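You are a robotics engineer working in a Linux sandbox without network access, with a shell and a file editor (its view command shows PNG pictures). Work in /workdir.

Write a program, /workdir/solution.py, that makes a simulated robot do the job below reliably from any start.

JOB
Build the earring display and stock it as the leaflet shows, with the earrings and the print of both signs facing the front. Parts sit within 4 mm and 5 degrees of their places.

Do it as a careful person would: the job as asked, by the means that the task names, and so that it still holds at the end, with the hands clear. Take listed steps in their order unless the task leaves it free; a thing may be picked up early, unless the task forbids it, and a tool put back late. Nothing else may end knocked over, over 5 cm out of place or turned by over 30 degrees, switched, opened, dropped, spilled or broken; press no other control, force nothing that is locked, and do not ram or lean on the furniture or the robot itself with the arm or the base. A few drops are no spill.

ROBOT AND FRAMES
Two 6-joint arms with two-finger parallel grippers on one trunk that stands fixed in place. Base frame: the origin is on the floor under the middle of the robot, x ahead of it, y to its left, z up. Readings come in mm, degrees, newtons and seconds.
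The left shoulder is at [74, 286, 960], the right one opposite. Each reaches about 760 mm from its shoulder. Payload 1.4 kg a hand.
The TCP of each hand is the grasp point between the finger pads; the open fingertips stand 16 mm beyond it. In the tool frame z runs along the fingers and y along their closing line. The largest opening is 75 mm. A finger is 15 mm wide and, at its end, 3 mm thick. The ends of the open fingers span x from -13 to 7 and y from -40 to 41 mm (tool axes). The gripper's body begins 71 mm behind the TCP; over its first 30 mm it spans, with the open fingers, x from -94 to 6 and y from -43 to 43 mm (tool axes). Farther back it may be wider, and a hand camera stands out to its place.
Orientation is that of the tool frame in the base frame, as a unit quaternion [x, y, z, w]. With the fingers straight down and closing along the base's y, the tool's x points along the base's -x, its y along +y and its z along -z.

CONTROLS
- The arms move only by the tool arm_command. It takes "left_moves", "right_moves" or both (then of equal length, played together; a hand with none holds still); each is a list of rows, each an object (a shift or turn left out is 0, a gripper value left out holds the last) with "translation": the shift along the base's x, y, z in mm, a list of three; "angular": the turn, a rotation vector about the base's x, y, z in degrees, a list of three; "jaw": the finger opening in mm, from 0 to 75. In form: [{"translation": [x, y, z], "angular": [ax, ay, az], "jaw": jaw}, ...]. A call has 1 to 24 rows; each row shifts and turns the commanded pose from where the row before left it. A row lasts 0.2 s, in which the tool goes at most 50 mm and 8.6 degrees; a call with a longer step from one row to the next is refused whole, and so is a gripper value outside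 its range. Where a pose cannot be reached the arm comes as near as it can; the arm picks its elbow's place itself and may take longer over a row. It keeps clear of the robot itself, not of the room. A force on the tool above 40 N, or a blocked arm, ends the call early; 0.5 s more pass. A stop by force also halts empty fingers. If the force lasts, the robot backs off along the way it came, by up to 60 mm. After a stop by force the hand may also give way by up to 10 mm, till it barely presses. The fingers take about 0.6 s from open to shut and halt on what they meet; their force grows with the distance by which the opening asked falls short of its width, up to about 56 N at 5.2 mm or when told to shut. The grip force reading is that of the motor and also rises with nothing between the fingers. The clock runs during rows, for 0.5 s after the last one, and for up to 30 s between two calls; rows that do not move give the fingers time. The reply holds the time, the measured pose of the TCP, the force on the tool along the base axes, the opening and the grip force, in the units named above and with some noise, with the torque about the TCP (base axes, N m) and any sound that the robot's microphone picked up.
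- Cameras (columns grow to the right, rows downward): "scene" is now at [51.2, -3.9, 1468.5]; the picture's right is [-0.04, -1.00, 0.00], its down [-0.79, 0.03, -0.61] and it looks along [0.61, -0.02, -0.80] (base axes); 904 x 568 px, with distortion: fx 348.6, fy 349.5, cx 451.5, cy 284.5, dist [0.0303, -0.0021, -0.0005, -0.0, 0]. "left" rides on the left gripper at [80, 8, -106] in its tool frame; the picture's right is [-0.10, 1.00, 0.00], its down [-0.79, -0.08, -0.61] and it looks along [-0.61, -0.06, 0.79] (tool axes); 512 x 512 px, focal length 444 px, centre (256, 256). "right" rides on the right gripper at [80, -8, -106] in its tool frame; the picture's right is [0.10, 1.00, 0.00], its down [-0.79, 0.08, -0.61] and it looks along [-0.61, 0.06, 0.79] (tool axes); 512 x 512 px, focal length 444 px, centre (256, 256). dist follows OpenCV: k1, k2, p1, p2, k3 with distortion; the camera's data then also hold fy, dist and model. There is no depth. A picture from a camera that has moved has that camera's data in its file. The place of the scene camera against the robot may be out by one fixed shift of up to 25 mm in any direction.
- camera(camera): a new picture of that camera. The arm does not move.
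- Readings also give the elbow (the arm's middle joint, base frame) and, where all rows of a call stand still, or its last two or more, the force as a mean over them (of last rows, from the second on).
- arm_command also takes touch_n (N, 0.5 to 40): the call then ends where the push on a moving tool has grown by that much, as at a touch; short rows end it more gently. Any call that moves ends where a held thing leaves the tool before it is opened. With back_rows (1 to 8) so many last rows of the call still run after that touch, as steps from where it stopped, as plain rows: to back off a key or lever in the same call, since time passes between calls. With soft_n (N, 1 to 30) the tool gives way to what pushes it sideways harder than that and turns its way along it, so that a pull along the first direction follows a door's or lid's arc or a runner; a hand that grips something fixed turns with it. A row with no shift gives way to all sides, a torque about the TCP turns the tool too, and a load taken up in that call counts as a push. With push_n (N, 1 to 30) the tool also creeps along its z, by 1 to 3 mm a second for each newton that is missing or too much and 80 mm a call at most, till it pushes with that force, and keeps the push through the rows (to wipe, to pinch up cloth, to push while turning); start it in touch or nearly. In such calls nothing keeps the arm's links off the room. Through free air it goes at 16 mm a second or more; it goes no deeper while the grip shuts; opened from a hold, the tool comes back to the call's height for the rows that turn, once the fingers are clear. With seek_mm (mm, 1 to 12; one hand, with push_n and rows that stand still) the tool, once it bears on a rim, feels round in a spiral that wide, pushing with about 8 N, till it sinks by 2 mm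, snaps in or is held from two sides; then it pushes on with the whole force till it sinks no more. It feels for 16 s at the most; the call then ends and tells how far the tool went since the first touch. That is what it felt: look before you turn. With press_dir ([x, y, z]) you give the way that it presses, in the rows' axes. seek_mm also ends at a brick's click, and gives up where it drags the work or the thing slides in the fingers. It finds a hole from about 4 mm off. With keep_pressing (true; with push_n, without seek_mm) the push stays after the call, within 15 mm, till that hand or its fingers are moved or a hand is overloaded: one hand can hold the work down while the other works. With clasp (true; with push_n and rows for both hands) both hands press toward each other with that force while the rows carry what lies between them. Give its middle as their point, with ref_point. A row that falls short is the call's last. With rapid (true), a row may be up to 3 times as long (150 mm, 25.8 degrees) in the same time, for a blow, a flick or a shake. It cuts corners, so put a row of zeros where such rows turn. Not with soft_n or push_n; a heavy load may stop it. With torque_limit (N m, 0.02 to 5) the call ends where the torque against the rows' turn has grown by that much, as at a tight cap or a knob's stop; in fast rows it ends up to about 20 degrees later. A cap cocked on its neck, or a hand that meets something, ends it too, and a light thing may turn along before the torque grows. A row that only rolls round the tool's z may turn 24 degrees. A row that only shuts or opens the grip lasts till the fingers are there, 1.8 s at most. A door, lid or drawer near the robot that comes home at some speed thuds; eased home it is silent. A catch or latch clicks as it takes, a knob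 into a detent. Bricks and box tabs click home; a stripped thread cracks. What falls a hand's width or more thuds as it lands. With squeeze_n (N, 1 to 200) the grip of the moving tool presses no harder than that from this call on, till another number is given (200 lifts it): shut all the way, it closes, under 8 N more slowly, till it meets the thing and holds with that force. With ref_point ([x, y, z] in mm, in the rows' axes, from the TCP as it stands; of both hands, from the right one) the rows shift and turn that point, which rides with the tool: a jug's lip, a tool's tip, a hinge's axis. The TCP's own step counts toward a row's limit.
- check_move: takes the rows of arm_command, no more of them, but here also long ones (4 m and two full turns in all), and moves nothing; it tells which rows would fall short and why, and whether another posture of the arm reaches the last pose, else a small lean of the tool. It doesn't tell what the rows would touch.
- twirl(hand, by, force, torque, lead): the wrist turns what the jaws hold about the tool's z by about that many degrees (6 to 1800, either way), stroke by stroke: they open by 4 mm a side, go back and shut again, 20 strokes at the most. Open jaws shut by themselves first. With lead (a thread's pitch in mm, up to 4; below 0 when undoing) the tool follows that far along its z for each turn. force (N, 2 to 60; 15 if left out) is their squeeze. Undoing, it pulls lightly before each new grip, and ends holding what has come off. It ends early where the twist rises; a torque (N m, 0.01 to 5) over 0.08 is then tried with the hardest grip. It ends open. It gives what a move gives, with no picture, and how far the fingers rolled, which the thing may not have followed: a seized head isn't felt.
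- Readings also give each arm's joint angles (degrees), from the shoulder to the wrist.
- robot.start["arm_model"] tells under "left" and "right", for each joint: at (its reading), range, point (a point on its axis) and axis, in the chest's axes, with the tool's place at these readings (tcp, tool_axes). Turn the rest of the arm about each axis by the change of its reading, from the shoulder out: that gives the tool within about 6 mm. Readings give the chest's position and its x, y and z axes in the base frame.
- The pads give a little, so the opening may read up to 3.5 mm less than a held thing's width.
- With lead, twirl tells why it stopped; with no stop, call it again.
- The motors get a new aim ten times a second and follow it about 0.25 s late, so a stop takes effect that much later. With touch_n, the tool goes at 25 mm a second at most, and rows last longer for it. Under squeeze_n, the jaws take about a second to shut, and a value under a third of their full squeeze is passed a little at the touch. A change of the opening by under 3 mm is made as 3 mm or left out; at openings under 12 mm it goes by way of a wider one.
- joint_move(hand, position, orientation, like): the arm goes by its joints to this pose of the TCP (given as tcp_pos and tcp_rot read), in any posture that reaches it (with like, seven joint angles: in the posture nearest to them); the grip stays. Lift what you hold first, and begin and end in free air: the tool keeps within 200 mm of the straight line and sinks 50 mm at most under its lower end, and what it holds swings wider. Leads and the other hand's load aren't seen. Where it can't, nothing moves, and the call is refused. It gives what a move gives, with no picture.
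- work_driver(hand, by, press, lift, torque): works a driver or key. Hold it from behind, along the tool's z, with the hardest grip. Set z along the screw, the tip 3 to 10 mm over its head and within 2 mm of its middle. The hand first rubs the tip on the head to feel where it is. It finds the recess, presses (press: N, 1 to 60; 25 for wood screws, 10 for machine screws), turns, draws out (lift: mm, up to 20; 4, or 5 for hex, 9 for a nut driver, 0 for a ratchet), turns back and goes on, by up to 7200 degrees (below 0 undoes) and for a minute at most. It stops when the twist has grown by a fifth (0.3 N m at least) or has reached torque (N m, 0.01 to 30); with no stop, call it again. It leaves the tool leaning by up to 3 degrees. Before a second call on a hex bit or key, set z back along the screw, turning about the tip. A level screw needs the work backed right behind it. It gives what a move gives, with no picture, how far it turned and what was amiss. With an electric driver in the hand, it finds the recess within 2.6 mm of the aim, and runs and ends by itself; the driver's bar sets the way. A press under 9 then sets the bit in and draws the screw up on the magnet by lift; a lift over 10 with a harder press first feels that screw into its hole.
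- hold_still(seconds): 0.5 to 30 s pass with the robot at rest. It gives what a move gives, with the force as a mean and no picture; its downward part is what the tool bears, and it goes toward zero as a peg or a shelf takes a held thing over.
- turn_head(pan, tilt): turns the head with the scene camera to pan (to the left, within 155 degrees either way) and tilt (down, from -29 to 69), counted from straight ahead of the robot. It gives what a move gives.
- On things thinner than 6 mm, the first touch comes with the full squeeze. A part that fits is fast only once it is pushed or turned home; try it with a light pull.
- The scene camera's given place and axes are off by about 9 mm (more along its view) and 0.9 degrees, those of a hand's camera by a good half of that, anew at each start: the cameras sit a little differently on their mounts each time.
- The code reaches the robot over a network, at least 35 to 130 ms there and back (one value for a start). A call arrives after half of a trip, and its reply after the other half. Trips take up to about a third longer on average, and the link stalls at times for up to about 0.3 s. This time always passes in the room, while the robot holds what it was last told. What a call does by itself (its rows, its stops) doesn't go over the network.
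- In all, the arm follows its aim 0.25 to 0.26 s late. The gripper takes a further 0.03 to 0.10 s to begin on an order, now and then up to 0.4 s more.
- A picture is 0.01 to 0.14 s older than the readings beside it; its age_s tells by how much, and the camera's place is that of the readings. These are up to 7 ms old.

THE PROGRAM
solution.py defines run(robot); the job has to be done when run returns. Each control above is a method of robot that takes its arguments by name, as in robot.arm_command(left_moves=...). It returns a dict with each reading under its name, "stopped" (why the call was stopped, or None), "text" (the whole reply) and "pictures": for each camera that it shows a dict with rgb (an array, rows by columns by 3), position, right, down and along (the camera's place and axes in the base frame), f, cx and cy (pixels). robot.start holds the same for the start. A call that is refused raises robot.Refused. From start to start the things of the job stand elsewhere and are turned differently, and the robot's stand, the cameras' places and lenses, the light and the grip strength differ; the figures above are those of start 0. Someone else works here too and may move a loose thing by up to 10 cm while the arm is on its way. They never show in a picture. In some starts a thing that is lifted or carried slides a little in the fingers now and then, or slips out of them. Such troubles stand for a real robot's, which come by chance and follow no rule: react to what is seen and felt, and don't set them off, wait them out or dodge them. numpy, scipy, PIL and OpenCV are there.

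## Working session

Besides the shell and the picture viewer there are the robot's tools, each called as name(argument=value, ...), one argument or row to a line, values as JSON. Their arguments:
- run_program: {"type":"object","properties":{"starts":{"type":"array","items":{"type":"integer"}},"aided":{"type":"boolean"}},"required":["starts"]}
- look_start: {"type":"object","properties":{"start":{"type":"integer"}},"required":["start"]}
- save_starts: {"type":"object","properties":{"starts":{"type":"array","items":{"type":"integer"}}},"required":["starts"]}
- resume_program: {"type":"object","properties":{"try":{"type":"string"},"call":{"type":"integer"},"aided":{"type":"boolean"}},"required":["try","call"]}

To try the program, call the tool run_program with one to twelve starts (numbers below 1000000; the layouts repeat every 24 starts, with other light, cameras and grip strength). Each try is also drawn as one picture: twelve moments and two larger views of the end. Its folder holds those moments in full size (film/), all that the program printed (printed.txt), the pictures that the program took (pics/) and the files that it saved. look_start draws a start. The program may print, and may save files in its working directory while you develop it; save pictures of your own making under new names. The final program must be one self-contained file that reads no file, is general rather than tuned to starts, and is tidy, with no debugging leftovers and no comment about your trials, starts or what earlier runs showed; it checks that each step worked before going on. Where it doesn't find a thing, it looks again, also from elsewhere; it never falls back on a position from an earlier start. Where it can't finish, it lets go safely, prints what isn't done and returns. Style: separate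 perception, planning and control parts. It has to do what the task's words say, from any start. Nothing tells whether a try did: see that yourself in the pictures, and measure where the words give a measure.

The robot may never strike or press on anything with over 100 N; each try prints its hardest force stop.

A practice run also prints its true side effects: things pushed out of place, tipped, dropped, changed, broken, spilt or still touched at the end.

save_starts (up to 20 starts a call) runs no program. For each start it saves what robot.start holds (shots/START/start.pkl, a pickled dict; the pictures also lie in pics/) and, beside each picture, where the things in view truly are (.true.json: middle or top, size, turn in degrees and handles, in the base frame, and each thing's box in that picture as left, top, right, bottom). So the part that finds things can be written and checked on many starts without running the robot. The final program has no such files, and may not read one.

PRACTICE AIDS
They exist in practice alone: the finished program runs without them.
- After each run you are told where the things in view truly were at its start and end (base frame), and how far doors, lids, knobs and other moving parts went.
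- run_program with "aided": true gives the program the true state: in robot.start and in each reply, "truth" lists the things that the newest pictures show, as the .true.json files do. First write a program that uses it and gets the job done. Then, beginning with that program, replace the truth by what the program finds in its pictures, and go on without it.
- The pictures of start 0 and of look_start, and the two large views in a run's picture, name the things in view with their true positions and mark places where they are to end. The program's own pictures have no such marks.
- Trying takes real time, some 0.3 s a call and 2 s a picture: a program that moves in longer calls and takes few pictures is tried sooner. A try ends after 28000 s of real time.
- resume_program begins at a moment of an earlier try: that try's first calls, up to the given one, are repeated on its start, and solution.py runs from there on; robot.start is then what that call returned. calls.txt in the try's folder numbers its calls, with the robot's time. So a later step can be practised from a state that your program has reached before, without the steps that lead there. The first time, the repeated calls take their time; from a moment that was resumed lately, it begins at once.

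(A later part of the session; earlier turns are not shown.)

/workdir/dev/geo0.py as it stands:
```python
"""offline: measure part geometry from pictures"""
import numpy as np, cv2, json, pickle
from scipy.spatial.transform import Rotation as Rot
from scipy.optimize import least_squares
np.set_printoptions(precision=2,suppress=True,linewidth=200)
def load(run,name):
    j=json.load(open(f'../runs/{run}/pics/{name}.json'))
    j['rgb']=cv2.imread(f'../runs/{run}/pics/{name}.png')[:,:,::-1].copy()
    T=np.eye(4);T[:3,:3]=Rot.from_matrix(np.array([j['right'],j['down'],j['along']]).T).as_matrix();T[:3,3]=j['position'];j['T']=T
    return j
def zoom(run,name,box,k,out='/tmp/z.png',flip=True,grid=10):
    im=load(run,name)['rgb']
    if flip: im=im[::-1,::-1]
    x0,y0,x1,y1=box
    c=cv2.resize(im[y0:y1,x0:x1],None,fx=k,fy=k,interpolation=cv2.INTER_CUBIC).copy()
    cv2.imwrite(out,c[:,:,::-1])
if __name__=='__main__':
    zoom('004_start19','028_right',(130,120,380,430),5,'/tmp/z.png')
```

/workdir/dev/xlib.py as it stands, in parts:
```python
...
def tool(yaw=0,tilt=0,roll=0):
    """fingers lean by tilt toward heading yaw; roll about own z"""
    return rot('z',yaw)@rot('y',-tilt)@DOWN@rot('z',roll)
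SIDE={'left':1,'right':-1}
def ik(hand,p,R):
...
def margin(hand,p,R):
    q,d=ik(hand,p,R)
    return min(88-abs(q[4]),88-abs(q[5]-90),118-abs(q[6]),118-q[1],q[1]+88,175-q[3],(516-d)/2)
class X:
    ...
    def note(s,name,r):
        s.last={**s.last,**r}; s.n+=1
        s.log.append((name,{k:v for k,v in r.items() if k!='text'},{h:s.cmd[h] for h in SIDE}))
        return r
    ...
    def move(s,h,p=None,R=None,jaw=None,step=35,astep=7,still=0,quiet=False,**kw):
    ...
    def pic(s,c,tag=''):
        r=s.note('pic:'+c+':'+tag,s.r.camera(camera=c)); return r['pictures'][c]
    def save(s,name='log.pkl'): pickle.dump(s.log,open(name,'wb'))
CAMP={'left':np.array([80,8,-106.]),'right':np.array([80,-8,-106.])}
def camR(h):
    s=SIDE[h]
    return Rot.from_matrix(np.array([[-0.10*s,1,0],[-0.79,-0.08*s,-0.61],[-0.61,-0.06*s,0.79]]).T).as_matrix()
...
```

View /tmp/z.png

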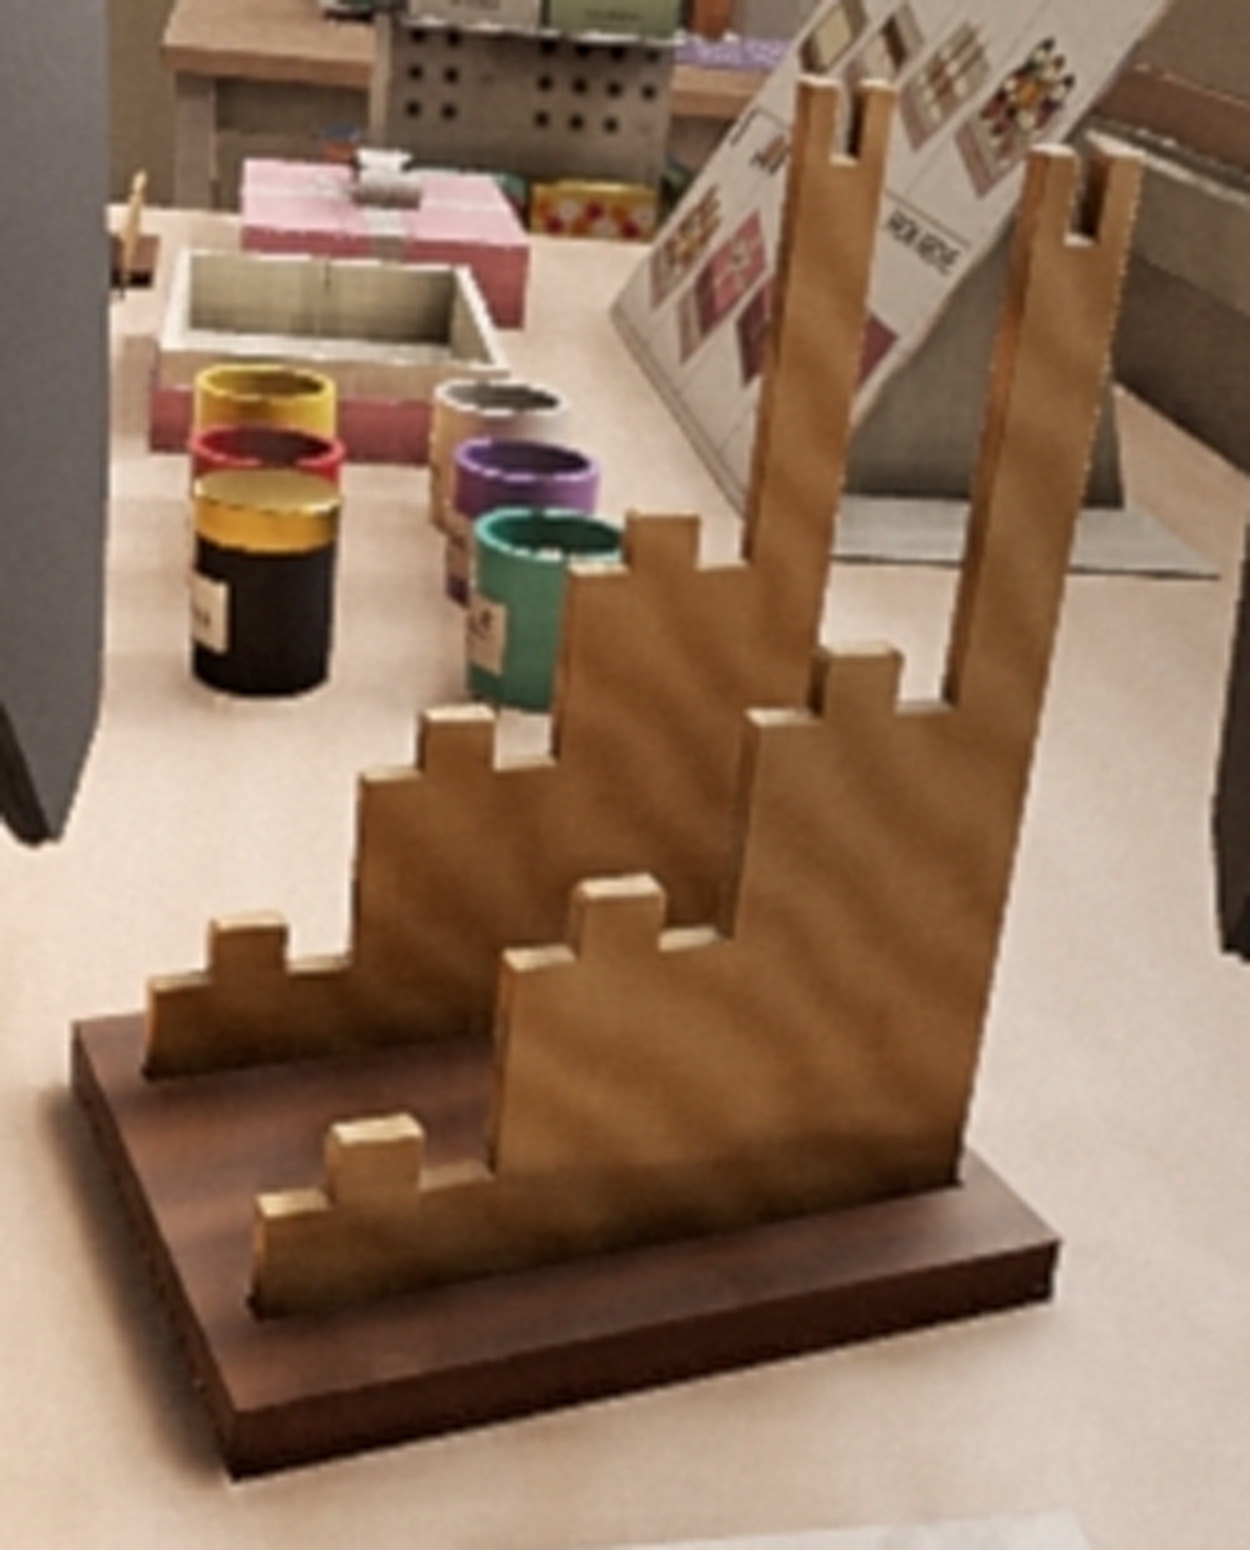

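```bash
cd /workdir/dev && cat > geo1.py <<'EOF'
from geo0 import *
K=np.array([[444.4,0,255.5],[0,444.4,255.5],[0,0,1]])
def px(p,box,k,off=(0,0)):
    p=np.array(p,float); return 511-(((p-off)+.5)/k-.5+box)
def plane(known,uv,others,axis,val,T0):
    known=np.array(known,float)
    def res(x):
        R=Rot.from_rotvec(x[:3]).as_matrix()@T0[:3,:3]; c=(known-T0[:3,3]-x[3:])@R
        return np.r_[(c[:,:2]/c[:,2:]*444.4+255.5-uv).ravel(),x[:3]*3,x[3:]*.02]
    s=least_squares(res,np.zeros(6)); x=s.x; print('rot',np.degrees(x[:3]),'shift',x[3:],'res',s.fun[:-6])
    R=Rot.from_rotvec(x[:3]).as_matrix()@T0[:3,:3]; o=T0[:3,3]+x[3:]
    d=np.c_[(others-255.5)/444.4,np.ones(len(others))]@R.T
    return o+d*((val-o[axis])/d[:,axis])[:,None]
def fr(c,yaw):
    T=np.eye(4);T[:3,:3]=Rot.from_euler('z',yaw,degrees=True).as_matrix();T[:3,3]=c;return T
p=load('004_start19','028_right')
T0=np.linalg.inv(fr([567,168,744],-74))@p['T']
f=lambda a:px(a,(130,120),5)
o=[(268,1217),(335,1206),(340,1145),(422,1133),(418,1193),(497,1177),(515,972),(577,960),(585,900),(665,893),(660,950),(733,940),(758,725),(822,718),(830,655),(903,653),(896,716),(960,708),(1045,155),(1078,155),(1067,245),(1097,243),(1110,156),(1143,156)]
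print(plane([(3,-72,10),(3,72,10),(3,72,215),(-77,72,215),(-77,-72,10)],f([(262,1317),(958,1183),(1143,156),(895,88),(152,1078)]),f(o),0,3,T0))
print(plane([(3,-72,10),(3,72,10),(3,72,215),(-77,72,215),(-77,-72,10)],f([(262,1317),(958,1183),(1143,156),(895,88),(152,1078)]),f([(72,1024),(237,1411),(1061,1241)]),2,10,T0))
# base
p=load('004_start19','011_right'); T0=np.linalg.inv(fr([534,-33,740],-86))@p['T']
f=lambda a:px(a,(0,0),1.8,(0,921))
print(plane([(-115,100,20),(115,100,20),(-115,-100,20)],f([(397,1138),(902,1389),(-14,1400)]),f([(429,1171),(438,1177),(150,1360),(160,1368),(210,1513),(216,1508),(337,1621),(343,1615),(566,1681),(585,1696),(814,1368)]),2,20,T0))
p=load('004_start19','038_left'); T0=np.linalg.inv(fr([418,212,740],-87))@p['T']
f=lambda a:px(a,(0,0),1.8,(921,921))
print(plane([(-100,18,12),(100,18,12),(100,-18,12),(-100,-18,12)],f([(969,1385),(1747,1336),(1798,1453),(943,1522)]),f([(1010,1414),(1041,1412),(1033,1475),(1001,1477),(1106,1436),(1346,1417),(1346,1426),(1416,1412),(1416,1421),(1640,1398),(1692,1368),(1718,1366),(1740,1423),(1714,1425)]),2,12,T0))
EOF
python3 geo1.py
```

```text
rot [ 1.47 -1.98  2.05] shift [7.05 0.91 0.67] res [-0.12  0.09  0.44  0.03  0.14  0.09 -0.38  0.16 -0.1  -0.41]
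[[  3.   -71.94  30.62]
 [  3.   -59.97  30.49]
 [  3.   -59.78  42.86]
 [  3.   -44.83  42.6 ]
 [  3.   -44.68  30.19]
 [  3.   -29.7   30.68]
 [  3.   -29.95  72.42]
 [  3.   -18.31  73.19]
 [  3.   -17.98  84.88]
 [  3.    -2.49  84.39]
 [  3.    -2.13  73.02]
 [  3.    12.56  73.11]
 [  3.    11.84 115.31]
 [  3.    24.63 115.62]
 [  3.    24.42 127.52]
 [  3.    39.46 126.92]
 [  3.    40.06 114.78]
 [  3.    53.63 115.29]
 [  3.    52.13 214.41]
 [  3.    58.77 214.63]
 [  3.    59.68 199.63]
 [  3.    65.82 200.08]
 [  3.    65.33 214.69]
 [  3.    72.17 214.93]]
rot [ 1.47 -1.98  2.05] shift [7.05 0.91 0.67] res [-0.12  0.09  0.44  0.03  0.14  0.09 -0.38  0.16 -0.1  -0.41]
[[-103.05  -82.88   10.  ]
 [  25.31  -82.77   10.  ]
 [  26.25   81.48   10.  ]]
rot [ 1.04 -2.1   1.77] shift [-3.54 -6.3   0.91] res [-0.08  0.    0.03  0.02  0.03 -0.02]
[[-88.21  89.98  20.  ]
 [-82.55  89.16  20.  ]
 [-89.86 -56.15  20.  ]
 [-84.49 -56.31  20.  ]
 [-28.98 -82.88  20.  ]
 [-28.95 -80.67  20.  ]
 [ 22.1  -83.71  20.  ]
 [ 22.18 -81.49  20.  ]
 [ 78.59 -58.69  20.  ]
 [ 84.45 -58.85  20.  ]
 [ 87.27  89.21  20.  ]]
rot [ 1.92 -2.19  2.56] shift [-2.66 -5.9   0.81] res [-0.33  0.23  0.46  0.35 -0.3  -0.33  0.19 -0.2 ]
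[[-89.35   8.79  12.  ]
 [-82.21   8.77  12.  ]
 [-82.1   -8.02  12.  ]
 [-89.12  -7.91  12.  ]
 [-66.53   0.87  12.  ]
 [ -9.63   1.42  12.  ]
 [ -9.85  -1.09  12.  ]
 [  7.66   1.44  12.  ]
 [  7.32  -1.1   12.  ]
 [ 65.05   0.9   12.  ]
 [ 81.56   8.8   12.  ]
 [ 88.74   8.88  12.  ]
 [ 88.41  -8.36  12.  ]
 [ 81.54  -8.37  12.  ]]
```

```bash
cd /workdir/dev && cat > e2.py <<'EOF'
def run(robot):
    x=X(robot)
    h='right'
    x.move('left',[250,400,1000],tool(0,10))
    R=tool(0,0,90); p=np.array([440,-150,900.])
    x.move(h,p,R)
    x.move(h,still=4); x.move(h,still=4)
    for ax in range(3):
        for s in [1]*6+[-1]*12+[1]*6:
            p=p.copy(); p[ax]+=2*s
            x.move(h,p,R)
    x.save()
EOF
cat xlib.py e2.py > ../solution.py
```

```text
(no output)
```

run_program(
  starts=[19],
)

```text
start 19: the program ran to its end; ended at 66 s after 76 calls; force stops 0; side effects: none; picture: runs/005_start19/film.png
truly, at the start (base frame, mm): display base middle [534.0, -33.0, 750.0], turned -86.0 degrees; stepped side middle [546.0, 245.0, 851.0], turned -74.0 degrees; stepped side middle [567.0, 168.0, 851.0], turned -74.0 degrees; display shelf middle [331.0, 226.0, 746.0], turned 91.0 degrees; display shelf middle [418.0, 212.0, 746.0], turned -87.0 degrees; display shelf middle [329.0, -65.0, 746.0], turned 116.0 degrees; pink earring card middle [460.0, -324.0, 774.0], turned -96.0 degrees; teal earring card middle [400.0, -230.0, 774.0], turned -96.0 degrees; white earring card middle [450.0, -410.0, 774.0], turned -96.0 degrees; pink earring card middle [381.0, -403.0, 774.0], turned -96.0 degrees; teal earring card middle [469.0, -237.0, 774.0], turned -96.0 degrees; white earring card middle [390.0, -316.0, 774.0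], turned -96.0 degrees; header sign middle [600.0, -339.0, 766.0], turned -96.0 degrees; price sign middle [531.0, -332.0, 765.0], turned -96.0 degrees; floor fan vanes middle [437.0, -716.0, 990.0], turned to 0.0 degrees (shut 0.0, open 180.0); slotted rest middle [556.0, 207.0, 747.0], turned -74.0 degrees
truly, at the end (base frame, mm): display base middle [534.0, -33.0, 750.0], turned -86.0 degrees; stepped side middle [546.0, 245.0, 851.0], turned -74.0 degrees; stepped side middle [567.0, 168.0, 851.0], turned -74.0 degrees; display shelf middle [331.0, 226.0, 746.0], turned 91.0 degrees; display shelf middle [418.0, 212.0, 746.0], turned -87.0 degrees; display shelf middle [329.0, -65.0, 746.0], turned 116.0 degrees; pink earring card middle [460.0, -324.0, 774.0], turned -96.0 degrees; teal earring card middle [400.0, -230.0, 774.0], turned -96.0 degrees; white earring card middle [450.0, -410.0, 774.0], turned -96.0 degrees; pink earring card middle [381.0, -403.0, 774.0], turned -96.0 degrees; teal earring card middle [469.0, -237.0, 774.0], turned -96.0 degrees; white earring card middle [390.0, -316.0, 774.0], turned -96.0 degrees; header sign middle [600.0, -339.0, 766.0], turned -96.0 degrees; price sign middle [531.0, -332.0, 765.0], turned -96.0 degrees; card rest middle [496.0, -328.0, 749.0], turned -96.0 degrees; candle lid middle [400.0, 485.0, 748.0], turned -90.0 degrees
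truly, parts that move: floor fan vanes turns from 0 (shut) to 180 (open) degrees: 0 at the start, 0 to 0 on the way, 0 at the end
.1 stop None pics [] m 12 real 0.4
60 right t=53.6 cmd [ 440. -150.  908.] err [-0.1 -1.  -2.5] [-0.08  0.57  0.32] F [0.2, -1.3, -0.2] open 75.1 0.0 stop None pics [] m 12 real 0.4
61 right t=54.4 cmd [ 440. -150.  906.] err [ 1.3 -0.8 -0.4] [-0.    0.32  0.32] F [1.8, 1.1, 1.5] open 75.1 0.0 stop None pics [] m 12 real 0.4
62 right t=55.1 cmd [ 440. -150.  904.] err [ 1.7 -0.5  1.1] [0.08 0.24 0.32] F [2.4, -0.3, 1.3] open 75.1 0.0 stop None pics [] m 12 real 0.4
63 right t=55.9 cmd [ 440. -150.  902.] err [ 1.1 -0.3  1.2] [0.08 0.24 0.32] F [1.8, -0.5, 0.8] open 75.1 0.1 stop None pics [] m 12 real 0.4
64 right t=56.7 cmd [ 440. -150.  900.] err [ 1.5 -0.4  1.7] [0.08 0.08 0.32] F [3.3, 0.1, 2.1] open 75.1 0.1 stop None pics [] m 12 real 0.7
65 right t=57.5 cmd [ 440. -150.  898.] err [ 2.2 -0.1  3. ] [ 0.08 -0.08  0.32] F [1.5, 0.1, 1.1] open 75.1 0.1 stop None pics [] m 12 real 0.4
66 right t=58.3 cmd [ 440. -150.  896.] err [ 2.1 -0.3  3. ] [ 0.08 -0.08  0.32] F [1.8, 0.8, 2.1] open 75.1 0.1 stop None pics [] m 12 real 0.4
67 right t=59.1 cmd [ 440. -150.  894.] err [ 2.1 -0.2  4. ] [ 0.16 -0.16  0.32] F [2.0, 0.2, 0.9] open 75.1 0.0 stop None pics [] m 12 real 0.4
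68 right t=59.9 cmd [ 440. -150.  892.] err [1.9 0.1 3.9] [ 0.16 -0.16  0.32] F [1.4, -0.2, 3.0] open 75.1 0.0 stop None pics [] m 12 real 0.4
69 right t=60.6 cmd [ 440. -150.  890.] err [2.3 0.1 5.4] [ 0.24 -0.41  0.32] F [0.8, 0.3, 0.8] open 75.1 0.0 stop None pics [] m 12 real 0.4
70 right t=61.4 cmd [ 440. -150.  888.] err [1.9 0.  4.9] [ 0.24 -0.41  0.32] F [-0.2, -0.8, 1.3] open 75.1 0.0 stop None pics [] m 12 real 0.4
71 right t=62.2 cmd [ 440. -150.  890.] err [1.7 0.1 3.1] [ 0.24 -0.41  0.32] F [-2.3, -0.1, 0.8] open 75.1 0.1 stop None pics [] m 12 real 0.7
72 right t=63.0 cmd [ 440. -150.  892.] err [ 1.2 -0.3  1.4] [ 0.16 -0.32  0.4 ] F [-1.8, -1.4, -0.7] open 75.1 0.1 stop None pics [] m 12 real 0.4
73 right t=63.8 cmd [ 440. -150.  894.] err [ 0.7 -0.4 -0.6] [ 0.08 -0.08  0.4 ] F [-2.2, -0.7, -1.2] open 75.1 0.0 stop None pics [] m 12 real 0.4
74 right t=64.6 cmd [ 440. -150.  896.] err [ 0.  -0.6 -1.9] [0.08 0.08 0.4 ] F [-3.4, -1.2, -1.3] open 75.1 0.1 stop None pics [] m 12 real 0.4
75 right t=65.4 cmd [ 440. -150.  898.] err [-1.2 -0.8 -3.7] [-0.    0.32  0.4 ] F [-2.3, -1.4, -1.3] open 75.1 0.0 stop None pics [] m 12 real 0.4
76 right t=66.1 cmd [ 440. -150.  900.] err [-0.3 -0.6 -3.3] [-0.    0.32  0.32] F [-1.8, -1.1, -1.8] open 75.1 0.0 stop None pics [] m 12 real 0.4
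```

```bash
cd /workdir/dev && cat > a2.py <<'EOF'
from xlib import *
import sys
L=pickle.load(open(sys.argv[1]+'/log.pkl','rb'))
h='right'
for n,r,c in L[1:]:
    q,_=ik(h,np.array(r[h+'_tcp_pos']),Rot.from_quat(r[h+'_tcp_rot']).as_matrix()); qc,_=ik(h,*c[h]); i=[0,1,3,4,5,6]
    print(c[h][0].round(0),r[h+'_tcp_pos'],(q-qc)[i].round(2),(np.array(r[h+'_joint angles'])-qc)[i].round(1))
EOF
python3 a2.py ../runs/005_start19 | head -52
```

```text
[ 440. -150.  900.] [439.6, -151.6, 901.0] [-0.33 -0.37  0.39 -0.26 -0.27 -0.74] [-0.3 -0.5  0.5 -0.4 -0.2 -0.7]
[ 440. -150.  900.] [439.7, -151.4, 901.1] [-0.29 -0.49  0.54 -0.45 -0.23 -0.7 ] [-0.3 -0.5  0.5 -0.4 -0.2 -0.7]
[ 440. -150.  900.] [439.8, -151.3, 901.2] [-0.28 -0.47  0.49 -0.42 -0.23 -0.69] [-0.3 -0.5  0.5 -0.4 -0.2 -0.7]
[ 442. -150.  900.] [442.7, -150.5, 900.7] [-0.16 -0.27  0.3  -0.48 -0.13 -0.48] [-0.2 -0.4  0.4 -0.5 -0.2 -0.6]
[ 444. -150.  900.] [444.1, -150.4, 901.3] [-0.12 -0.42  0.39 -0.42 -0.13 -0.45] [-0.1 -0.4  0.4 -0.4 -0.2 -0.5]
[ 446. -150.  900.] [446.6, -150.5, 901.1] [-0.18 -0.4   0.43 -0.57 -0.19 -0.5 ] [-0.2 -0.5  0.4 -0.6 -0.2 -0.5]
[ 448. -150.  900.] [447.8, -149.9, 901.5] [-0.04 -0.46  0.4  -0.4  -0.13 -0.45] [ 0.  -0.4  0.4 -0.4 -0.1 -0.4]
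[ 450. -150.  900.] [450.1, -149.3, 901.5] [ 0.05 -0.26  0.09 -0.18 -0.07 -0.35] [-0.  -0.2  0.2 -0.3 -0.1 -0.3]
[ 452. -150.  900.] [451.9, -149.5, 901.6] [-0.01 -0.28  0.11 -0.13 -0.17 -0.33] [ 0.1 -0.4  0.2 -0.2 -0.1 -0.2]
[ 450. -150.  900.] [452.0, -149.2, 901.9] [-0.03  0.04 -0.45 -0.04 -0.13 -0.35] [-0.   0.1 -0.5 -0.1 -0.1 -0.3]
[ 448. -150.  900.] [450.9, -148.3, 901.5] [ 0.09  0.4  -0.93  0.18 -0.07 -0.24] [ 0.   0.4 -0.9  0.2 -0.1 -0.4]
[ 446. -150.  900.] [448.2, -149.4, 898.9] [-0.07  0.84 -1.02  0.4  -0.14 -0.48] [-0.1  0.8 -1.1  0.4 -0.1 -0.5]
[ 444. -150.  900.] [444.6, -150.2, 896.0] [-0.12  1.18 -0.9   0.6  -0.15 -0.45] [-0.1  1.3 -1.   0.7 -0.1 -0.5]
[ 442. -150.  900.] [442.8, -150.6, 895.4] [-0.21  1.38 -1.05  0.71 -0.2  -0.53] [-0.2  1.3 -1.   0.7 -0.1 -0.5]
[ 440. -150.  900.] [441.0, -150.9, 895.2] [-0.26  1.41 -1.04  0.67 -0.2  -0.58] [-0.2  1.4 -1.   0.6 -0.1 -0.6]
[ 438. -150.  900.] [439.1, -150.7, 895.1] [-0.24  1.44 -1.06  0.66 -0.2  -0.56] [-0.2  1.4 -1.   0.5 -0.1 -0.6]
[ 436. -150.  900.] [436.6, -151.4, 895.9] [-0.3   1.11 -0.73  0.5  -0.16 -0.62] [-0.2  1.2 -0.8  0.5 -0.1 -0.6]
[ 434. -150.  900.] [434.4, -151.5, 895.8] [-0.32  1.21 -0.85  0.68 -0.2  -0.65] [-0.2  1.1 -0.8  0.5 -0.1 -0.6]
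[ 432. -150.  900.] [432.8, -150.8, 895.4] [-0.24  1.35 -0.97  0.65 -0.2  -0.57] [-0.2  1.3 -0.9  0.7 -0.1 -0.5]
[ 430. -150.  900.] [430.1, -151.2, 895.7] [-0.27  1.17 -0.74  0.61 -0.2  -0.6 ] [-0.2  1.2 -0.7  0.6 -0.1 -0.6]
[ 428. -150.  900.] [427.9, -150.8, 895.4] [-0.17  1.12 -0.61  0.47 -0.11 -0.58] [-0.2  1.2 -0.6  0.5 -0.1 -0.6]
[ 430. -150.  900.] [427.7, -150.9, 895.1] [-0.11  0.81 -0.08  0.41 -0.15 -0.52] [-0.1  0.9 -0.   0.4 -0.1 -0.5]
[ 432. -150.  900.] [429.8, -150.5, 896.6] [-0.07  0.3   0.35 -0.02 -0.18 -0.39] [-0.1  0.3  0.2  0.1 -0.1 -0.4]
[ 434. -150.  900.] [433.7, -149.8, 899.7] [-0.01  0.07 -0.02  0.01 -0.1  -0.34] [-0.   0.   0.  -0.1 -0.1 -0.3]
[ 436. -150.  900.] [435.7, -149.4, 902.0] [ 0.06 -0.39  0.15 -0.12 -0.07 -0.27] [ 0.1 -0.4  0.2 -0.2 -0.1 -0.2]
[ 438. -150.  900.] [437.9, -149.0, 901.8] [ 0.11 -0.32  0.09 -0.13 -0.07 -0.22] [ 0.  -0.3  0.1 -0.1 -0.1 -0.2]
[ 440. -150.  900.] [439.7, -149.1, 902.0] [ 0.1  -0.4   0.17 -0.13 -0.07 -0.06] [ 0.1 -0.5  0.3 -0.2 -0.1 -0.1]
[ 440. -148.  900.] [440.1, -147.7, 902.0] [-0.02 -0.41  0.21 -0.25 -0.12 -0.35] [-0.1 -0.4  0.1 -0.2 -0.1 -0.4]
[ 440. -146.  900.] [440.3, -147.2, 902.3] [-0.24 -0.48  0.24 -0.21 -0.12 -0.56] [-0.2 -0.4  0.2 -0.2 -0.1 -0.5]
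[ 440. -144.  900.] [440.1, -145.1, 901.7] [-0.2  -0.38  0.22 -0.19 -0.07 -0.6 ] [-0.2 -0.4  0.2 -0.3 -0.1 -0.6]
[ 440. -142.  900.] [440.1, -143.5, 902.2] [-0.27 -0.53  0.33 -0.26 -0.12 -0.68] [-0.3 -0.5  0.3 -0.3 -0.1 -0.7]
[ 440. -140.  900.] [439.6, -141.4, 901.9] [-0.22 -0.52  0.39 -0.22 -0.06 -0.62] [-0.3 -0.5  0.4 -0.2 -0.1 -0.7]
[ 440. -138.  900.] [440.3, -139.2, 901.5] [-0.26 -0.3   0.16 -0.16 -0.16 -0.58] [-0.3 -0.3  0.1 -0.2 -0.1 -0.6]
[ 440. -140.  900.] [440.6, -139.4, 901.6] [-0.02 -0.13 -0.13 -0.04 -0.16 -0.34] [ 0.  -0.2 -0.1 -0.1 -0.1 -0.4]
[ 440. -142.  900.] [441.3, -140.4, 901.7] [ 0.11 -0.09 -0.21 -0.16 -0.12 -0.05] [ 0.1 -0.1 -0.3 -0.1 -0.1 -0.1]
[ 440. -144.  900.] [441.4, -141.2, 901.8] [ 0.28  0.   -0.38 -0.08 -0.12  0.11] [ 0.3  0.1 -0.5  0.  -0.1  0.2]
[ 440. -146.  900.] [441.5, -141.7, 901.8] [ 0.48  0.12 -0.55 -0.02 -0.12  0.32] [ 0.5  0.2 -0.6  0.1 -0.1  0.4]
[ 440. -148.  900.] [442.1, -143.7, 902.0] [ 0.46  0.24 -0.78  0.08 -0.12  0.3 ] [ 0.4  0.3 -0.8  0.1 -0.1  0.3]
[ 440. -150.  900.] [441.6, -146.4, 900.8] [ 0.35  0.41 -0.77  0.21 -0.21  0.27] [ 0.4  0.4 -0.7  0.2 -0.1  0.3]
[ 440. -152.  900.] [441.3, -148.2, 899.9] [ 0.41  0.49 -0.69  0.16 -0.16  0.33] [ 0.5  0.6 -0.7  0.2 -0.1  0.4]
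[ 440. -154.  900.] [441.4, -150.0, 899.5] [ 0.46  0.64 -0.84  0.26 -0.1   0.3 ] [ 0.5  0.7 -0.8  0.3 -0.1  0.4]
[ 440. -156.  900.] [440.4, -152.3, 898.2] [ 0.47  0.67 -0.6   0.24 -0.09  0.47] [ 0.5  0.7 -0.7  0.3 -0.1  0.5]
[ 440. -158.  900.] [440.8, -154.7, 898.4] [ 0.4   0.72 -0.72  0.31 -0.08  0.4 ] [ 0.3  0.8 -0.8  0.3 -0.1  0.3]
[ 440. -160.  900.] [441.1, -156.4, 897.9] [ 0.43  0.84 -0.78  0.26 -0.08  0.35] [ 0.4  0.9 -0.9  0.5 -0.1  0.3]
[ 440. -162.  900.] [440.5, -158.5, 896.9] [ 0.45  0.98 -0.78  0.37 -0.06  0.37] [ 0.4  1.  -0.9  0.4 -0.1  0.3]
[ 440. -160.  900.] [440.2, -158.2, 896.6] [ 0.2   0.99 -0.72  0.46 -0.1   0.12] [ 0.2  1.  -0.7  0.5 -0.1  0.1]
[ 440. -158.  900.] [439.8, -157.2, 896.8] [ 0.07  0.85 -0.56  0.43 -0.1  -0.09] [ 0.   0.8 -0.5  0.3 -0.1 -0.2]
[ 440. -156.  900.] [439.3, -156.4, 897.0] [-0.08  0.7  -0.37  0.4  -0.1  -0.41] [-0.1  0.7 -0.4  0.3 -0.1 -0.4]
[ 440. -154.  900.] [439.1, -155.4, 896.9] [-0.22  0.6  -0.2   0.33 -0.11 -0.54] [-0.2  0.6 -0.2  0.3 -0.1 -0.5]
[ 440. -152.  900.] [438.9, -153.4, 896.8] [-0.21  0.57 -0.14  0.29 -0.11 -0.62] [-0.2  0.5 -0.   0.3 -0.1 -0.6]
[ 440. -150.  900.] [438.4, -151.6, 897.2] [-0.22  0.43 -0.02  0.31 -0.11 -0.63] [-0.3  0.3  0.1  0.2 -0.1 -0.6]
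[ 440. -150.  902.] [438.4, -151.6, 897.4] [-0.2   0.37  0.5  -0.3  -0.07 -0.61] [-0.3  0.4  0.4 -0.2 -0.1 -0.6]Exception ignored on flushing sys.stdout:
BrokenPipeError: [Errno 32] Broken pipe
```

```bash
cd /workdir/dev && cat >> xlib.py <<'EOF'
def jik(hand,p,R):
    q,d=ik(hand,p,R); s=SIDE[hand]
    return np.array([-s*q[0],q[1],q[3],q[4],s*(q[5]-90),-s*q[6]])
def jfk(hand,q):
    a,q2,q4,q5,yw,ro=np.radians(q); pitch=q2+q4+q5; f=q2+q4-np.radians(13.76)
    e=np.array([np.cos(a),np.sin(a),0]); n=np.array([-np.sin(a),np.cos(a),0]); up=np.array([0,0,1.])
    u=np.sin(pitch)*e+np.cos(pitch)*up
    w2=np.array([60,300*SIDE[hand],960.])+(20+264*np.sin(q2)+252.24*np.sin(f))*e+(264*np.cos(q2)+252.24*np.cos(f))*up+74*u
    z=np.cos(yw)*u+np.sin(yw)*n; x0=np.cross(n,u); y0=np.cross(z,x0)
    x=np.cos(ro)*x0+np.sin(ro)*y0
    return w2+44*x+166.3*z,np.array([x,np.cross(z,x),z]).T
def jpath(h,q0,q1):
    n=1
    while True:
        P=[jfk(h,q0+(q1-q0)*t) for t in np.linspace(0,1,n+1)]
        if all(np.linalg.norm(b[0]-a[0])<45 and np.degrees(Rot.from_matrix(b[1]@a[1].T).magnitude())<8.3 for a,b in zip(P,P[1:])): return P
        n+=1
def jmove(x,h,p,R,jaw=None):
    P=jpath(h,jik(h,*x.cmd[h]),jik(h,p,R)); P[0]=x.cmd[h]
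    rows=[{'translation':(b[0]-a[0]).tolist(),'angular':Rot.from_matrix(b[1]@a[1].T).as_rotvec(degrees=True).tolist()} for a,b in zip(P,P[1:])]
    if jaw is not None: rows[0]['jaw']=jaw
    x.cmd[h]=P[-1]; rows+=[{}]
    for i in range(0,len(rows),24): r=x.note('jmove',x.r.arm_command(**{h+'_moves':rows[i:i+24]}))
    if r['stopped']: print('STOP',r['stopped'])
    return r
EOF
cat > e3.py <<'EOF'
def run(robot):
    x=X(robot); rng=np.random.default_rng(int(abs(robot.start['left_tcp_pos'][0])*10))
    jmove(x,'left',np.array([200,480,1000.]),tool(40,10))
    jmove(x,'right',np.array([260,-330,1000.]),tool(0,10))
    r=x.r.turn_head(pan=0,tilt=54); x.note('head',r); x.pic('scene')
    T=x.last['truth']; T=T['things'] if isinstance(T,dict) else T
    get=lambda n:[np.array(t['centre']) for t in T if n in t['name']]
    base=get('base')[0]; sides=get('stepped'); shelves=get('shelf'); cards=get('earring')
    def clear(p,R):
        for o in ([0,0,16],[80,0,-106],[-94,0,-71],[-44,0,-166],[-44,0,-240]):
            w=p+R@np.array(o,float)
            if w[2]<850 or w[0]>base[0]+60: return False
            if any(np.hypot(*(w-s)[:2])<140 and w[2]<1020 for s in sides): return False
        return True
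    for h in ('right','left'):
        first=True
        targets=[base]*8+([cards[0],cards[3]]+[min(shelves,key=lambda s:s[1])]*2 if h=='right' else shelves+[np.mean(sides,0)-[0,0,40]]*2)
        for t in targets:
            for k in range(3000):
                R=tool(rng.uniform(-90,90),rng.uniform(-10,45),rng.uniform(-90,90))
                al=R@camR(h)[:,2]; c=t+rng.normal(0,12,3)-al*rng.uniform(220,380)
                p=c-R@CAMP[h]
                if al[2]>-0.45 or margin(h,p,R)<6 or not clear(p,R): continue
                q0,q1=jik(h,*x.cmd[h]),jik(h,p,R)
                if np.abs(q1-q0).max()>110: continue
                if all(clear(*jfk(h,q0+(q1-q0)*s)) for s in np.linspace(0,1,15)): break
            else:
                print('none',t); continue
            jmove(x,h,p,R); x.pic(h)
            if first and t is not base:
                first=False
                for j in (50,25,8,0):
                    x.move(h,jaw=j,still=3,quiet=True); x.pic(h,'jaw')
                x.move(h,jaw=75,still=3,quiet=True)
        if h=='right':
            x.move(h,x.cmd[h][0]+[-40,0,60],quiet=True); jmove(x,'right',np.array([230,-420,1000.]),tool(-30,10))
            jmove(x,'left',np.array([280,250,1000.]),tool(0,10))
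    x.save()
EOF
cat xlib.py e3.py > ../solution.py; python3 -c "
from xlib import *
p,R=np.array([400,-100,900.]),tool(20,30,70)
for h in SIDE: print(jik(h,p,R),jfk(h,jik(h,p,R))[0],np.abs(jfk(h,jik(h,p,R))[1]-R).max())"
```

```text
[-58.09  72.28  13.76  87.16  29.29  -6.31] [386.92 -78.99 892.09] 5.551115123125783e-16
[ 25.45   7.3  121.35  21.46  -2.72  74.72] [ 400. -100.  900.] 3.3306690738754696e-16
```

run_program(
  starts=[19,4,15,10,21,43],
  aided=true,
)

```text
start 19: the program ran to its end; ended at 82 s after 75 calls; force stops 0; side effects: none; picture: runs/006_start19/film.png
truly, at the start (base frame, mm): display base middle [534.0, -33.0, 750.0], turned -86.0 degrees; stepped side middle [546.0, 245.0, 851.0], turned -74.0 degrees; stepped side middle [567.0, 168.0, 851.0], turned -74.0 degrees; display shelf middle [331.0, 226.0, 746.0], turned 91.0 degrees; display shelf middle [418.0, 212.0, 746.0], turned -87.0 degrees; display shelf middle [329.0, -65.0, 746.0], turned 116.0 degrees; pink earring card middle [460.0, -324.0, 774.0], turned -96.0 degrees; teal earring card middle [400.0, -230.0, 774.0], turned -96.0 degrees; white earring card middle [450.0, -410.0, 774.0], turned -96.0 degrees; pink earring card middle [381.0, -403.0, 774.0], turned -96.0 degrees; teal earring card middle [469.0, -237.0, 774.0], turned -96.0 degrees; white earring card middle [390.0, -316.0, 774.0], turned -96.0 degrees; header sign middle [600.0, -339.0, 766.0], turned -96.0 degrees; price sign middle [531.0, -332.0, 765.0], turned -96.0 degrees; floor fan vanes middle [437.0, -716.0, 990.0], turned to 0.0 degrees (shut 0.0, open 180.0); slotted rest middle [556.0, 207.0, 747.0], turned -74.0 degrees
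truly, at the end (base frame, mm): display base middle [534.0, -33.0, 750.0], turned -86.0 degrees; stepped side middle [546.0, 245.0, 851.0], turned -74.0 degrees; stepped side middle [567.0, 168.0, 851.0], turned -74.0 degrees; display shelf middle [331.0, 226.0, 746.0], turned 91.0 degrees; display shelf middle [418.0, 212.0, 746.0], turned -87.0 degrees; display shelf middle [329.0, -65.0, 746.0], turned 116.0 degrees; pink earring card middle [460.0, -324.0, 774.0], turned -96.0 degrees; teal earring card middle [400.0, -230.0, 774.0], turned -96.0 degrees; white earring card middle [450.0, -410.0, 774.0], turned -96.0 degrees; pink earring card middle [381.0, -403.0, 774.0], turned -96.0 degrees; teal earring card middle [469.0, -237.0, 774.0], turned -96.0 degrees; white earring card middle [390.0, -316.0, 774.0], turned -96.0 degrees; header sign middle [600.0, -339.0, 766.0], turned -96.0 degrees; price sign middle [531.0, -332.0, 765.0], turned -96.0 degrees; candle lid middle [400.0, 485.0, 748.0], turned -90.0 degrees; match tube middle [500.0, 485.0, 771.0], turned -90.0 degrees
truly, parts that move: floor fan vanes turns from 0 (shut) to 180 (open) degrees: 0 at the start, 0 to 0 on the way, 0 at the end

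start 4: the program ran to its end; ended at 90 s after 75 calls; force stops 0; side effects: none; picture: runs/006_start4/film.png
truly, at the start (base frame, mm): display base middle [550.0, -24.0, 750.0], turned -92.0 degrees; stepped side middle [619.0, 245.0, 851.0], turned -82.0 degrees; stepped side middle [630.0, 165.0, 851.0], turned -82.0 degrees; display shelf middle [376.0, 219.0, 746.0], turned -101.0 degrees; display shelf middle [495.0, 230.0, 746.0], turned -93.0 degrees; display shelf middle [385.0, -39.0, 746.0], turned -91.0 degrees; pink earring card middle [526.0, -326.0, 774.0], turned -78.0 degrees; teal earring card middle [440.0, -255.0, 774.0], turned -78.0 degrees; white earring card middle [543.0, -412.0, 774.0], turned -78.0 degrees; pink earring card middle [475.0, -426.0, 774.0], turned -78.0 degrees; teal earring card middle [508.0, -241.0, 774.0], turned -78.0 degrees; white earring card middle [457.0, -341.0, 774.0], turned -78.0 degrees; header sign middle [665.0, -298.0, 766.0], turned -78.0 degrees; price sign middle [596.0, -312.0, 765.0], turned -78.0 degrees; card rest middle [562.0, -319.0, 749.0], turned -78.0 degrees; floor fan vanes middle [487.0, -716.0, 990.0], turned to 0.0 degrees (shut 0.0, open 180.0)
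truly, at the end (base frame, mm): display base middle [550.0, -24.0, 750.0], turned -92.0 degrees; stepped side middle [619.0, 245.0, 851.0], turned -82.0 degrees; stepped side middle [630.0, 165.0, 851.0], turned -82.0 degrees; display shelf middle [376.0, 219.0, 746.0], turned -101.0 degrees; display shelf middle [495.0, 230.0, 746.0], turned -93.0 degrees; display shelf middle [385.0, -39.0, 746.0], turned -91.0 degrees; pink earring card middle [526.0, -326.0, 774.0], turned -78.0 degrees; teal earring card middle [440.0, -255.0, 774.0], turned -78.0 degrees; white earring card middle [543.0, -412.0, 774.0], turned -78.0 degrees; pink earring card middle [475.0, -426.0, 774.0], turned -78.0 degrees; teal earring card middle [508.0, -241.0, 774.0], turned -78.0 degrees; white earring card middle [457.0, -341.0, 774.0], turned -78.0 degrees; header sign middle [665.0, -298.0, 766.0], turned -78.0 degrees; price sign middle [596.0, -312.0, 765.0], turned -78.0 degrees; slotted rest middle [624.0, 205.0, 747.0], turned -82.0 degrees; match tube middle [550.0, 485.0, 771.0], turned -90.0 degrees
truly, parts that move: floor fan vanes turns from 0 (shut) to 180 (open) degrees: 0 at the start, 0 to 0 on the way, 0 at the end

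start 15: the program ran to its end; ended at 87 s after 75 calls; force stops 0; side effects: none; picture: runs/006_start15/film.png
truly, at the start (base frame, mm): display base middle [549.0, -42.0, 750.0], turned -95.0 degrees; stepped side middle [553.0, 238.0, 851.0], turned -101.0 degrees; stepped side middle [537.0, 160.0, 851.0], turned -101.0 degrees; display shelf middle [326.0, 186.0, 746.0], turned -93.0 degrees; display shelf middle [400.0, 227.0, 746.0], turned -87.0 degrees; display shelf middle [378.0, -62.0, 746.0], turned -84.0 degrees; pink earring card middle [470.0, -328.0, 774.0], turned -92.0 degrees; teal earring card middle [403.0, -239.0, 774.0], turned -92.0 degrees; white earring card middle [468.0, -415.0, 774.0], turned -92.0 degrees; pink earring card middle [398.0, -413.0, 774.0], turned -92.0 degrees; teal earring card middle [473.0, -241.0, 774.0], turned -92.0 degrees; white earring card middle [400.0, -326.0, 774.0], turned -92.0 degrees; header sign middle [612.0, -332.0, 766.0], turned -92.0 degrees; price sign middle [542.0, -330.0, 765.0], turned -92.0 degrees; floor fan vanes middle [437.0, -716.0, 990.0], turned to 0.0 degrees (shut 0.0, open 180.0); slotted rest middle [545.0, 199.0, 747.0], turned -101.0 degrees
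truly, at the end (base frame, mm): display base middle [549.0, -42.0, 750.0], turned -95.0 degrees; stepped side middle [553.0, 238.0, 851.0], turned -101.0 degrees; stepped side middle [537.0, 160.0, 851.0], turned -101.0 degrees; display shelf middle [326.0, 186.0, 746.0], turned -93.0 degrees; display shelf middle [400.0, 227.0, 746.0], turned -87.0 degrees; display shelf middle [378.0, -62.0, 746.0], turned -84.0 degrees; pink earring card middle [470.0, -328.0, 774.0], turned -92.0 degrees; teal earring card middle [403.0, -239.0, 774.0], turned -92.0 degrees; white earring card middle [468.0, -415.0, 774.0], turned -92.0 degrees; pink earring card middle [398.0, -413.0, 774.0], turned -92.0 degrees; teal earring card middle [473.0, -241.0, 774.0], turned -92.0 degrees; white earring card middle [400.0, -326.0, 774.0], turned -92.0 degrees; header sign middle [612.0, -332.0, 766.0], turned -92.0 degrees; price sign middle [542.0, -330.0, 765.0], turned -92.0 degrees; slotted rest middle [545.0, 199.0, 747.0], turned -101.0 degrees; candle lid middle [400.0, 485.0, 748.0], turned -90.0 degrees
truly, parts that move: floor fan vanes turns from 0 (shut) to 180 (open) degrees: 0 at the start, 0 to 0 on the way, 0 at the end

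start 10: the program ran to its end; ended at 87 s after 75 calls; force stops 0; side effects: none; picture: runs/006_start10/film.png
truly, at the start (base frame, mm): display base middle [549.0, 95.0, 750.0], turned -82.0 degrees; stepped side middle [666.0, 393.0, 851.0], turned -104.0 degrees; stepped side middle [647.0, 315.0, 851.0], turned -104.0 degrees; display shelf middle [394.0, 329.0, 746.0], turned -92.0 degrees; display shelf middle [455.0, 408.0, 746.0], turned -93.0 degrees; display shelf middle [380.0, 85.0, 746.0], turned -92.0 degrees; pink earring card middle [497.0, -190.0, 774.0], turned -88.0 degrees; teal earring card middle [425.0, -105.0, 774.0], turned -88.0 degrees; white earring card middle [499.0, -277.0, 774.0], turned -88.0 degrees; pink earring card middle [429.0, -279.0, 774.0], turned -88.0 degrees; teal earring card middle [495.0, -103.0, 774.0], turned -88.0 degrees; white earring card middle [427.0, -192.0, 774.0], turned -88.0 degrees; header sign middle [639.0, -187.0, 766.0], turned -88.0 degrees; price sign middle [569.0, -188.0, 765.0], turned -88.0 degrees; card rest middle [534.0, -189.0, 749.0], turned -88.0 degrees; floor fan vanes middle [487.0, -566.0, 990.0], turned to 0.0 degrees (shut 0.0, open 180.0)
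truly, at the end (base frame, mm): display base middle [549.0, 95.0, 750.0], turned -82.0 degrees; stepped side middle [666.0, 393.0, 851.0], turned -104.0 degrees; stepped side middle [647.0, 315.0, 851.0], turned -104.0 degrees; display shelf middle [394.0, 329.0, 746.0], turned -92.0 degrees; display shelf middle [455.0, 408.0, 746.0], turned -93.0 degrees; display shelf middle [380.0, 85.0, 746.0], turned -92.0 degrees; pink earring card middle [497.0, -190.0, 774.0], turned -88.0 degrees; teal earring card middle [425.0, -105.0, 774.0], turned -88.0 degrees; white earring card middle [499.0, -277.0, 774.0], turned -88.0 degrees; pink earring card middle [429.0, -279.0, 774.0], turned -88.0 degrees; teal earring card middle [495.0, -103.0, 774.0], turned -88.0 degrees; white earring card middle [427.0, -192.0, 774.0], turned -88.0 degrees; header sign middle [639.0, -187.0, 766.0], turned -88.0 degrees; price sign middle [569.0, -188.0, 765.0], turned -88.0 degrees; slotted rest middle [656.0, 354.0, 747.0], turned -104.0 degrees; floor fan vanes middle [487.0, -566.0, 990.0], turned to 0.0 degrees (shut 0.0, open 180.0)
truly, parts that move: floor fan vanes turns from 0 (shut) to 180 (open) degrees: 0 at the start, 0 to 0 on the way, 0 at the end

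start 21: the program ran to its end; ended at 88 s after 75 calls; force stops 0; side effects: none; picture: runs/006_start21/film.png
truly, at the start (base frame, mm): display base middle [524.0, -46.0, 750.0], turned -79.0 degrees; stepped side middle [583.0, 223.0, 851.0], turned -86.0 degrees; stepped side middle [589.0, 144.0, 851.0], turned -86.0 degrees; display shelf middle [372.0, 208.0, 746.0], turned 75.0 degrees; display shelf middle [455.0, 210.0, 746.0], turned -91.0 degrees; display shelf middle [359.0, -87.0, 746.0], turned 97.0 degrees; pink earring card middle [532.0, -341.0, 774.0], turned -84.0 degrees; teal earring card middle [454.0, -261.0, 774.0], turned -84.0 degrees; pink earring card middle [471.0, -434.0, 774.0], turned -84.0 degrees; teal earring card middle [524.0, -254.0, 774.0], turned -84.0 degrees; white earring card middle [463.0, -347.0, 774.0], turned -84.0 degrees; header sign middle [673.0, -327.0, 766.0], turned -84.0 degrees; price sign middle [604.0, -334.0, 765.0], turned -84.0 degrees; card rest middle [569.0, -337.0, 749.0], turned -84.0 degrees; slotted rest middle [586.0, 184.0, 747.0], turned -86.0 degrees
truly, at the end (base frame, mm): display base middle [524.0, -46.0, 750.0], turned -79.0 degrees; stepped side middle [583.0, 223.0, 851.0], turned -86.0 degrees; stepped side middle [589.0, 144.0, 851.0], turned -86.0 degrees; display shelf middle [372.0, 208.0, 746.0], turned 75.0 degrees; display shelf middle [455.0, 210.0, 746.0], turned -91.0 degrees; display shelf middle [359.0, -87.0, 746.0], turned 97.0 degrees; pink earring card middle [532.0, -341.0, 774.0], turned -84.0 degrees; teal earring card middle [454.0, -261.0, 774.0], turned -84.0 degrees; white earring card middle [541.0, -427.0, 774.0], turned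 -84.0 degrees; pink earring card middle [471.0, -434.0, 774.0], turned -84.0 degrees; teal earring card middle [524.0, -254.0, 774.0], turned -84.0 degrees; white earring card middle [463.0, -347.0, 774.0], turned -84.0 degrees; header sign middle [673.0, -327.0, 766.0], turned -84.0 degrees; price sign middle [604.0, -334.0, 765.0], turned -84.0 degrees; slotted rest middle [586.0, 184.0, 747.0], turned -86.0 degrees; candle lid middle [450.0, 485.0, 748.0], turned -90.0 degrees
truly, parts that move: floor fan vanes turns from 0 (shut) to 180 (open) degrees: 0 at the start, 0 to 0 on the way, 0 at the end

start 43: the program ran to its end; ended at 91 s after 75 calls; force stops 0; side effects: none; picture: runs/006_start43/film.png
truly, at the start (base frame, mm): display base middle [534.0, -32.0, 750.0], turned -86.0 degrees; stepped side middle [545.0, 246.0, 851.0], turned -74.0 degrees; stepped side middle [567.0, 169.0, 851.0], turned -74.0 degrees; display shelf middle [331.0, 226.0, 746.0], turned 91.0 degrees; display shelf middle [418.0, 212.0, 746.0], turned -87.0 degrees; display shelf middle [329.0, -65.0, 746.0], turned 116.0 degrees; pink earring card middle [460.0, -324.0, 774.0], turned -96.0 degrees; teal earring card middle [400.0, -230.0, 774.0], turned -96.0 degrees; white earring card middle [450.0, -410.0, 774.0], turned -96.0 degrees; pink earring card middle [381.0, -403.0, 774.0], turned -96.0 degrees; teal earring card middle [469.0, -237.0, 774.0], turned -96.0 degrees; white earring card middle [390.0, -316.0, 774.0], turned -96.0 degrees; header sign middle [600.0, -339.0, 766.0], turned -96.0 degrees; price sign middle [531.0, -331.0, 765.0], turned -96.0 degrees; floor fan vanes middle [437.0, -716.0, 990.0], turned to 0.0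 degrees (shut 0.0, open 180.0); card rest middle [496.0, -328.0, 749.0], turned -96.0 degrees
truly, at the end (base frame, mm): display base middle [534.0, -32.0, 750.0], turned -86.0 degrees; stepped side middle [545.0, 246.0, 851.0], turned -74.0 degrees; stepped side middle [567.0, 169.0, 851.0], turned -74.0 degrees; display shelf middle [331.0, 226.0, 746.0], turned 91.0 degrees; display shelf middle [418.0, 212.0, 746.0], turned -87.0 degrees; display shelf middle [329.0, -65.0, 746.0], turned 116.0 degrees; pink earring card middle [460.0, -324.0, 774.0], turned -96.0 degrees; teal earring card middle [400.0, -230.0, 774.0], turned -96.0 degrees; white earring card middle [450.0, -410.0, 774.0], turned -96.0 degrees; pink earring card middle [381.0, -403.0, 774.0], turned -96.0 degrees; teal earring card middle [469.0, -237.0, 774.0], turned -96.0 degrees; white earring card middle [390.0, -316.0, 774.0], turned -96.0 degrees; header sign middle [600.0, -339.0, 766.0], turned -96.0 degrees; price sign middle [531.0, -331.0, 765.0], turned -96.0 degrees; slotted rest middle [556.0, 207.0, 747.0], turned -74.0 degrees; floor fan vanes middle [437.0, -716.0, 990.0], turned to 0.0 degrees (shut 0.0, open 180.0)
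truly, parts that move: floor fan vanes turns from 0 (shut) to 180 (open) degrees: 0 at the start, 0 to 0 on the way, 0 at the end
```

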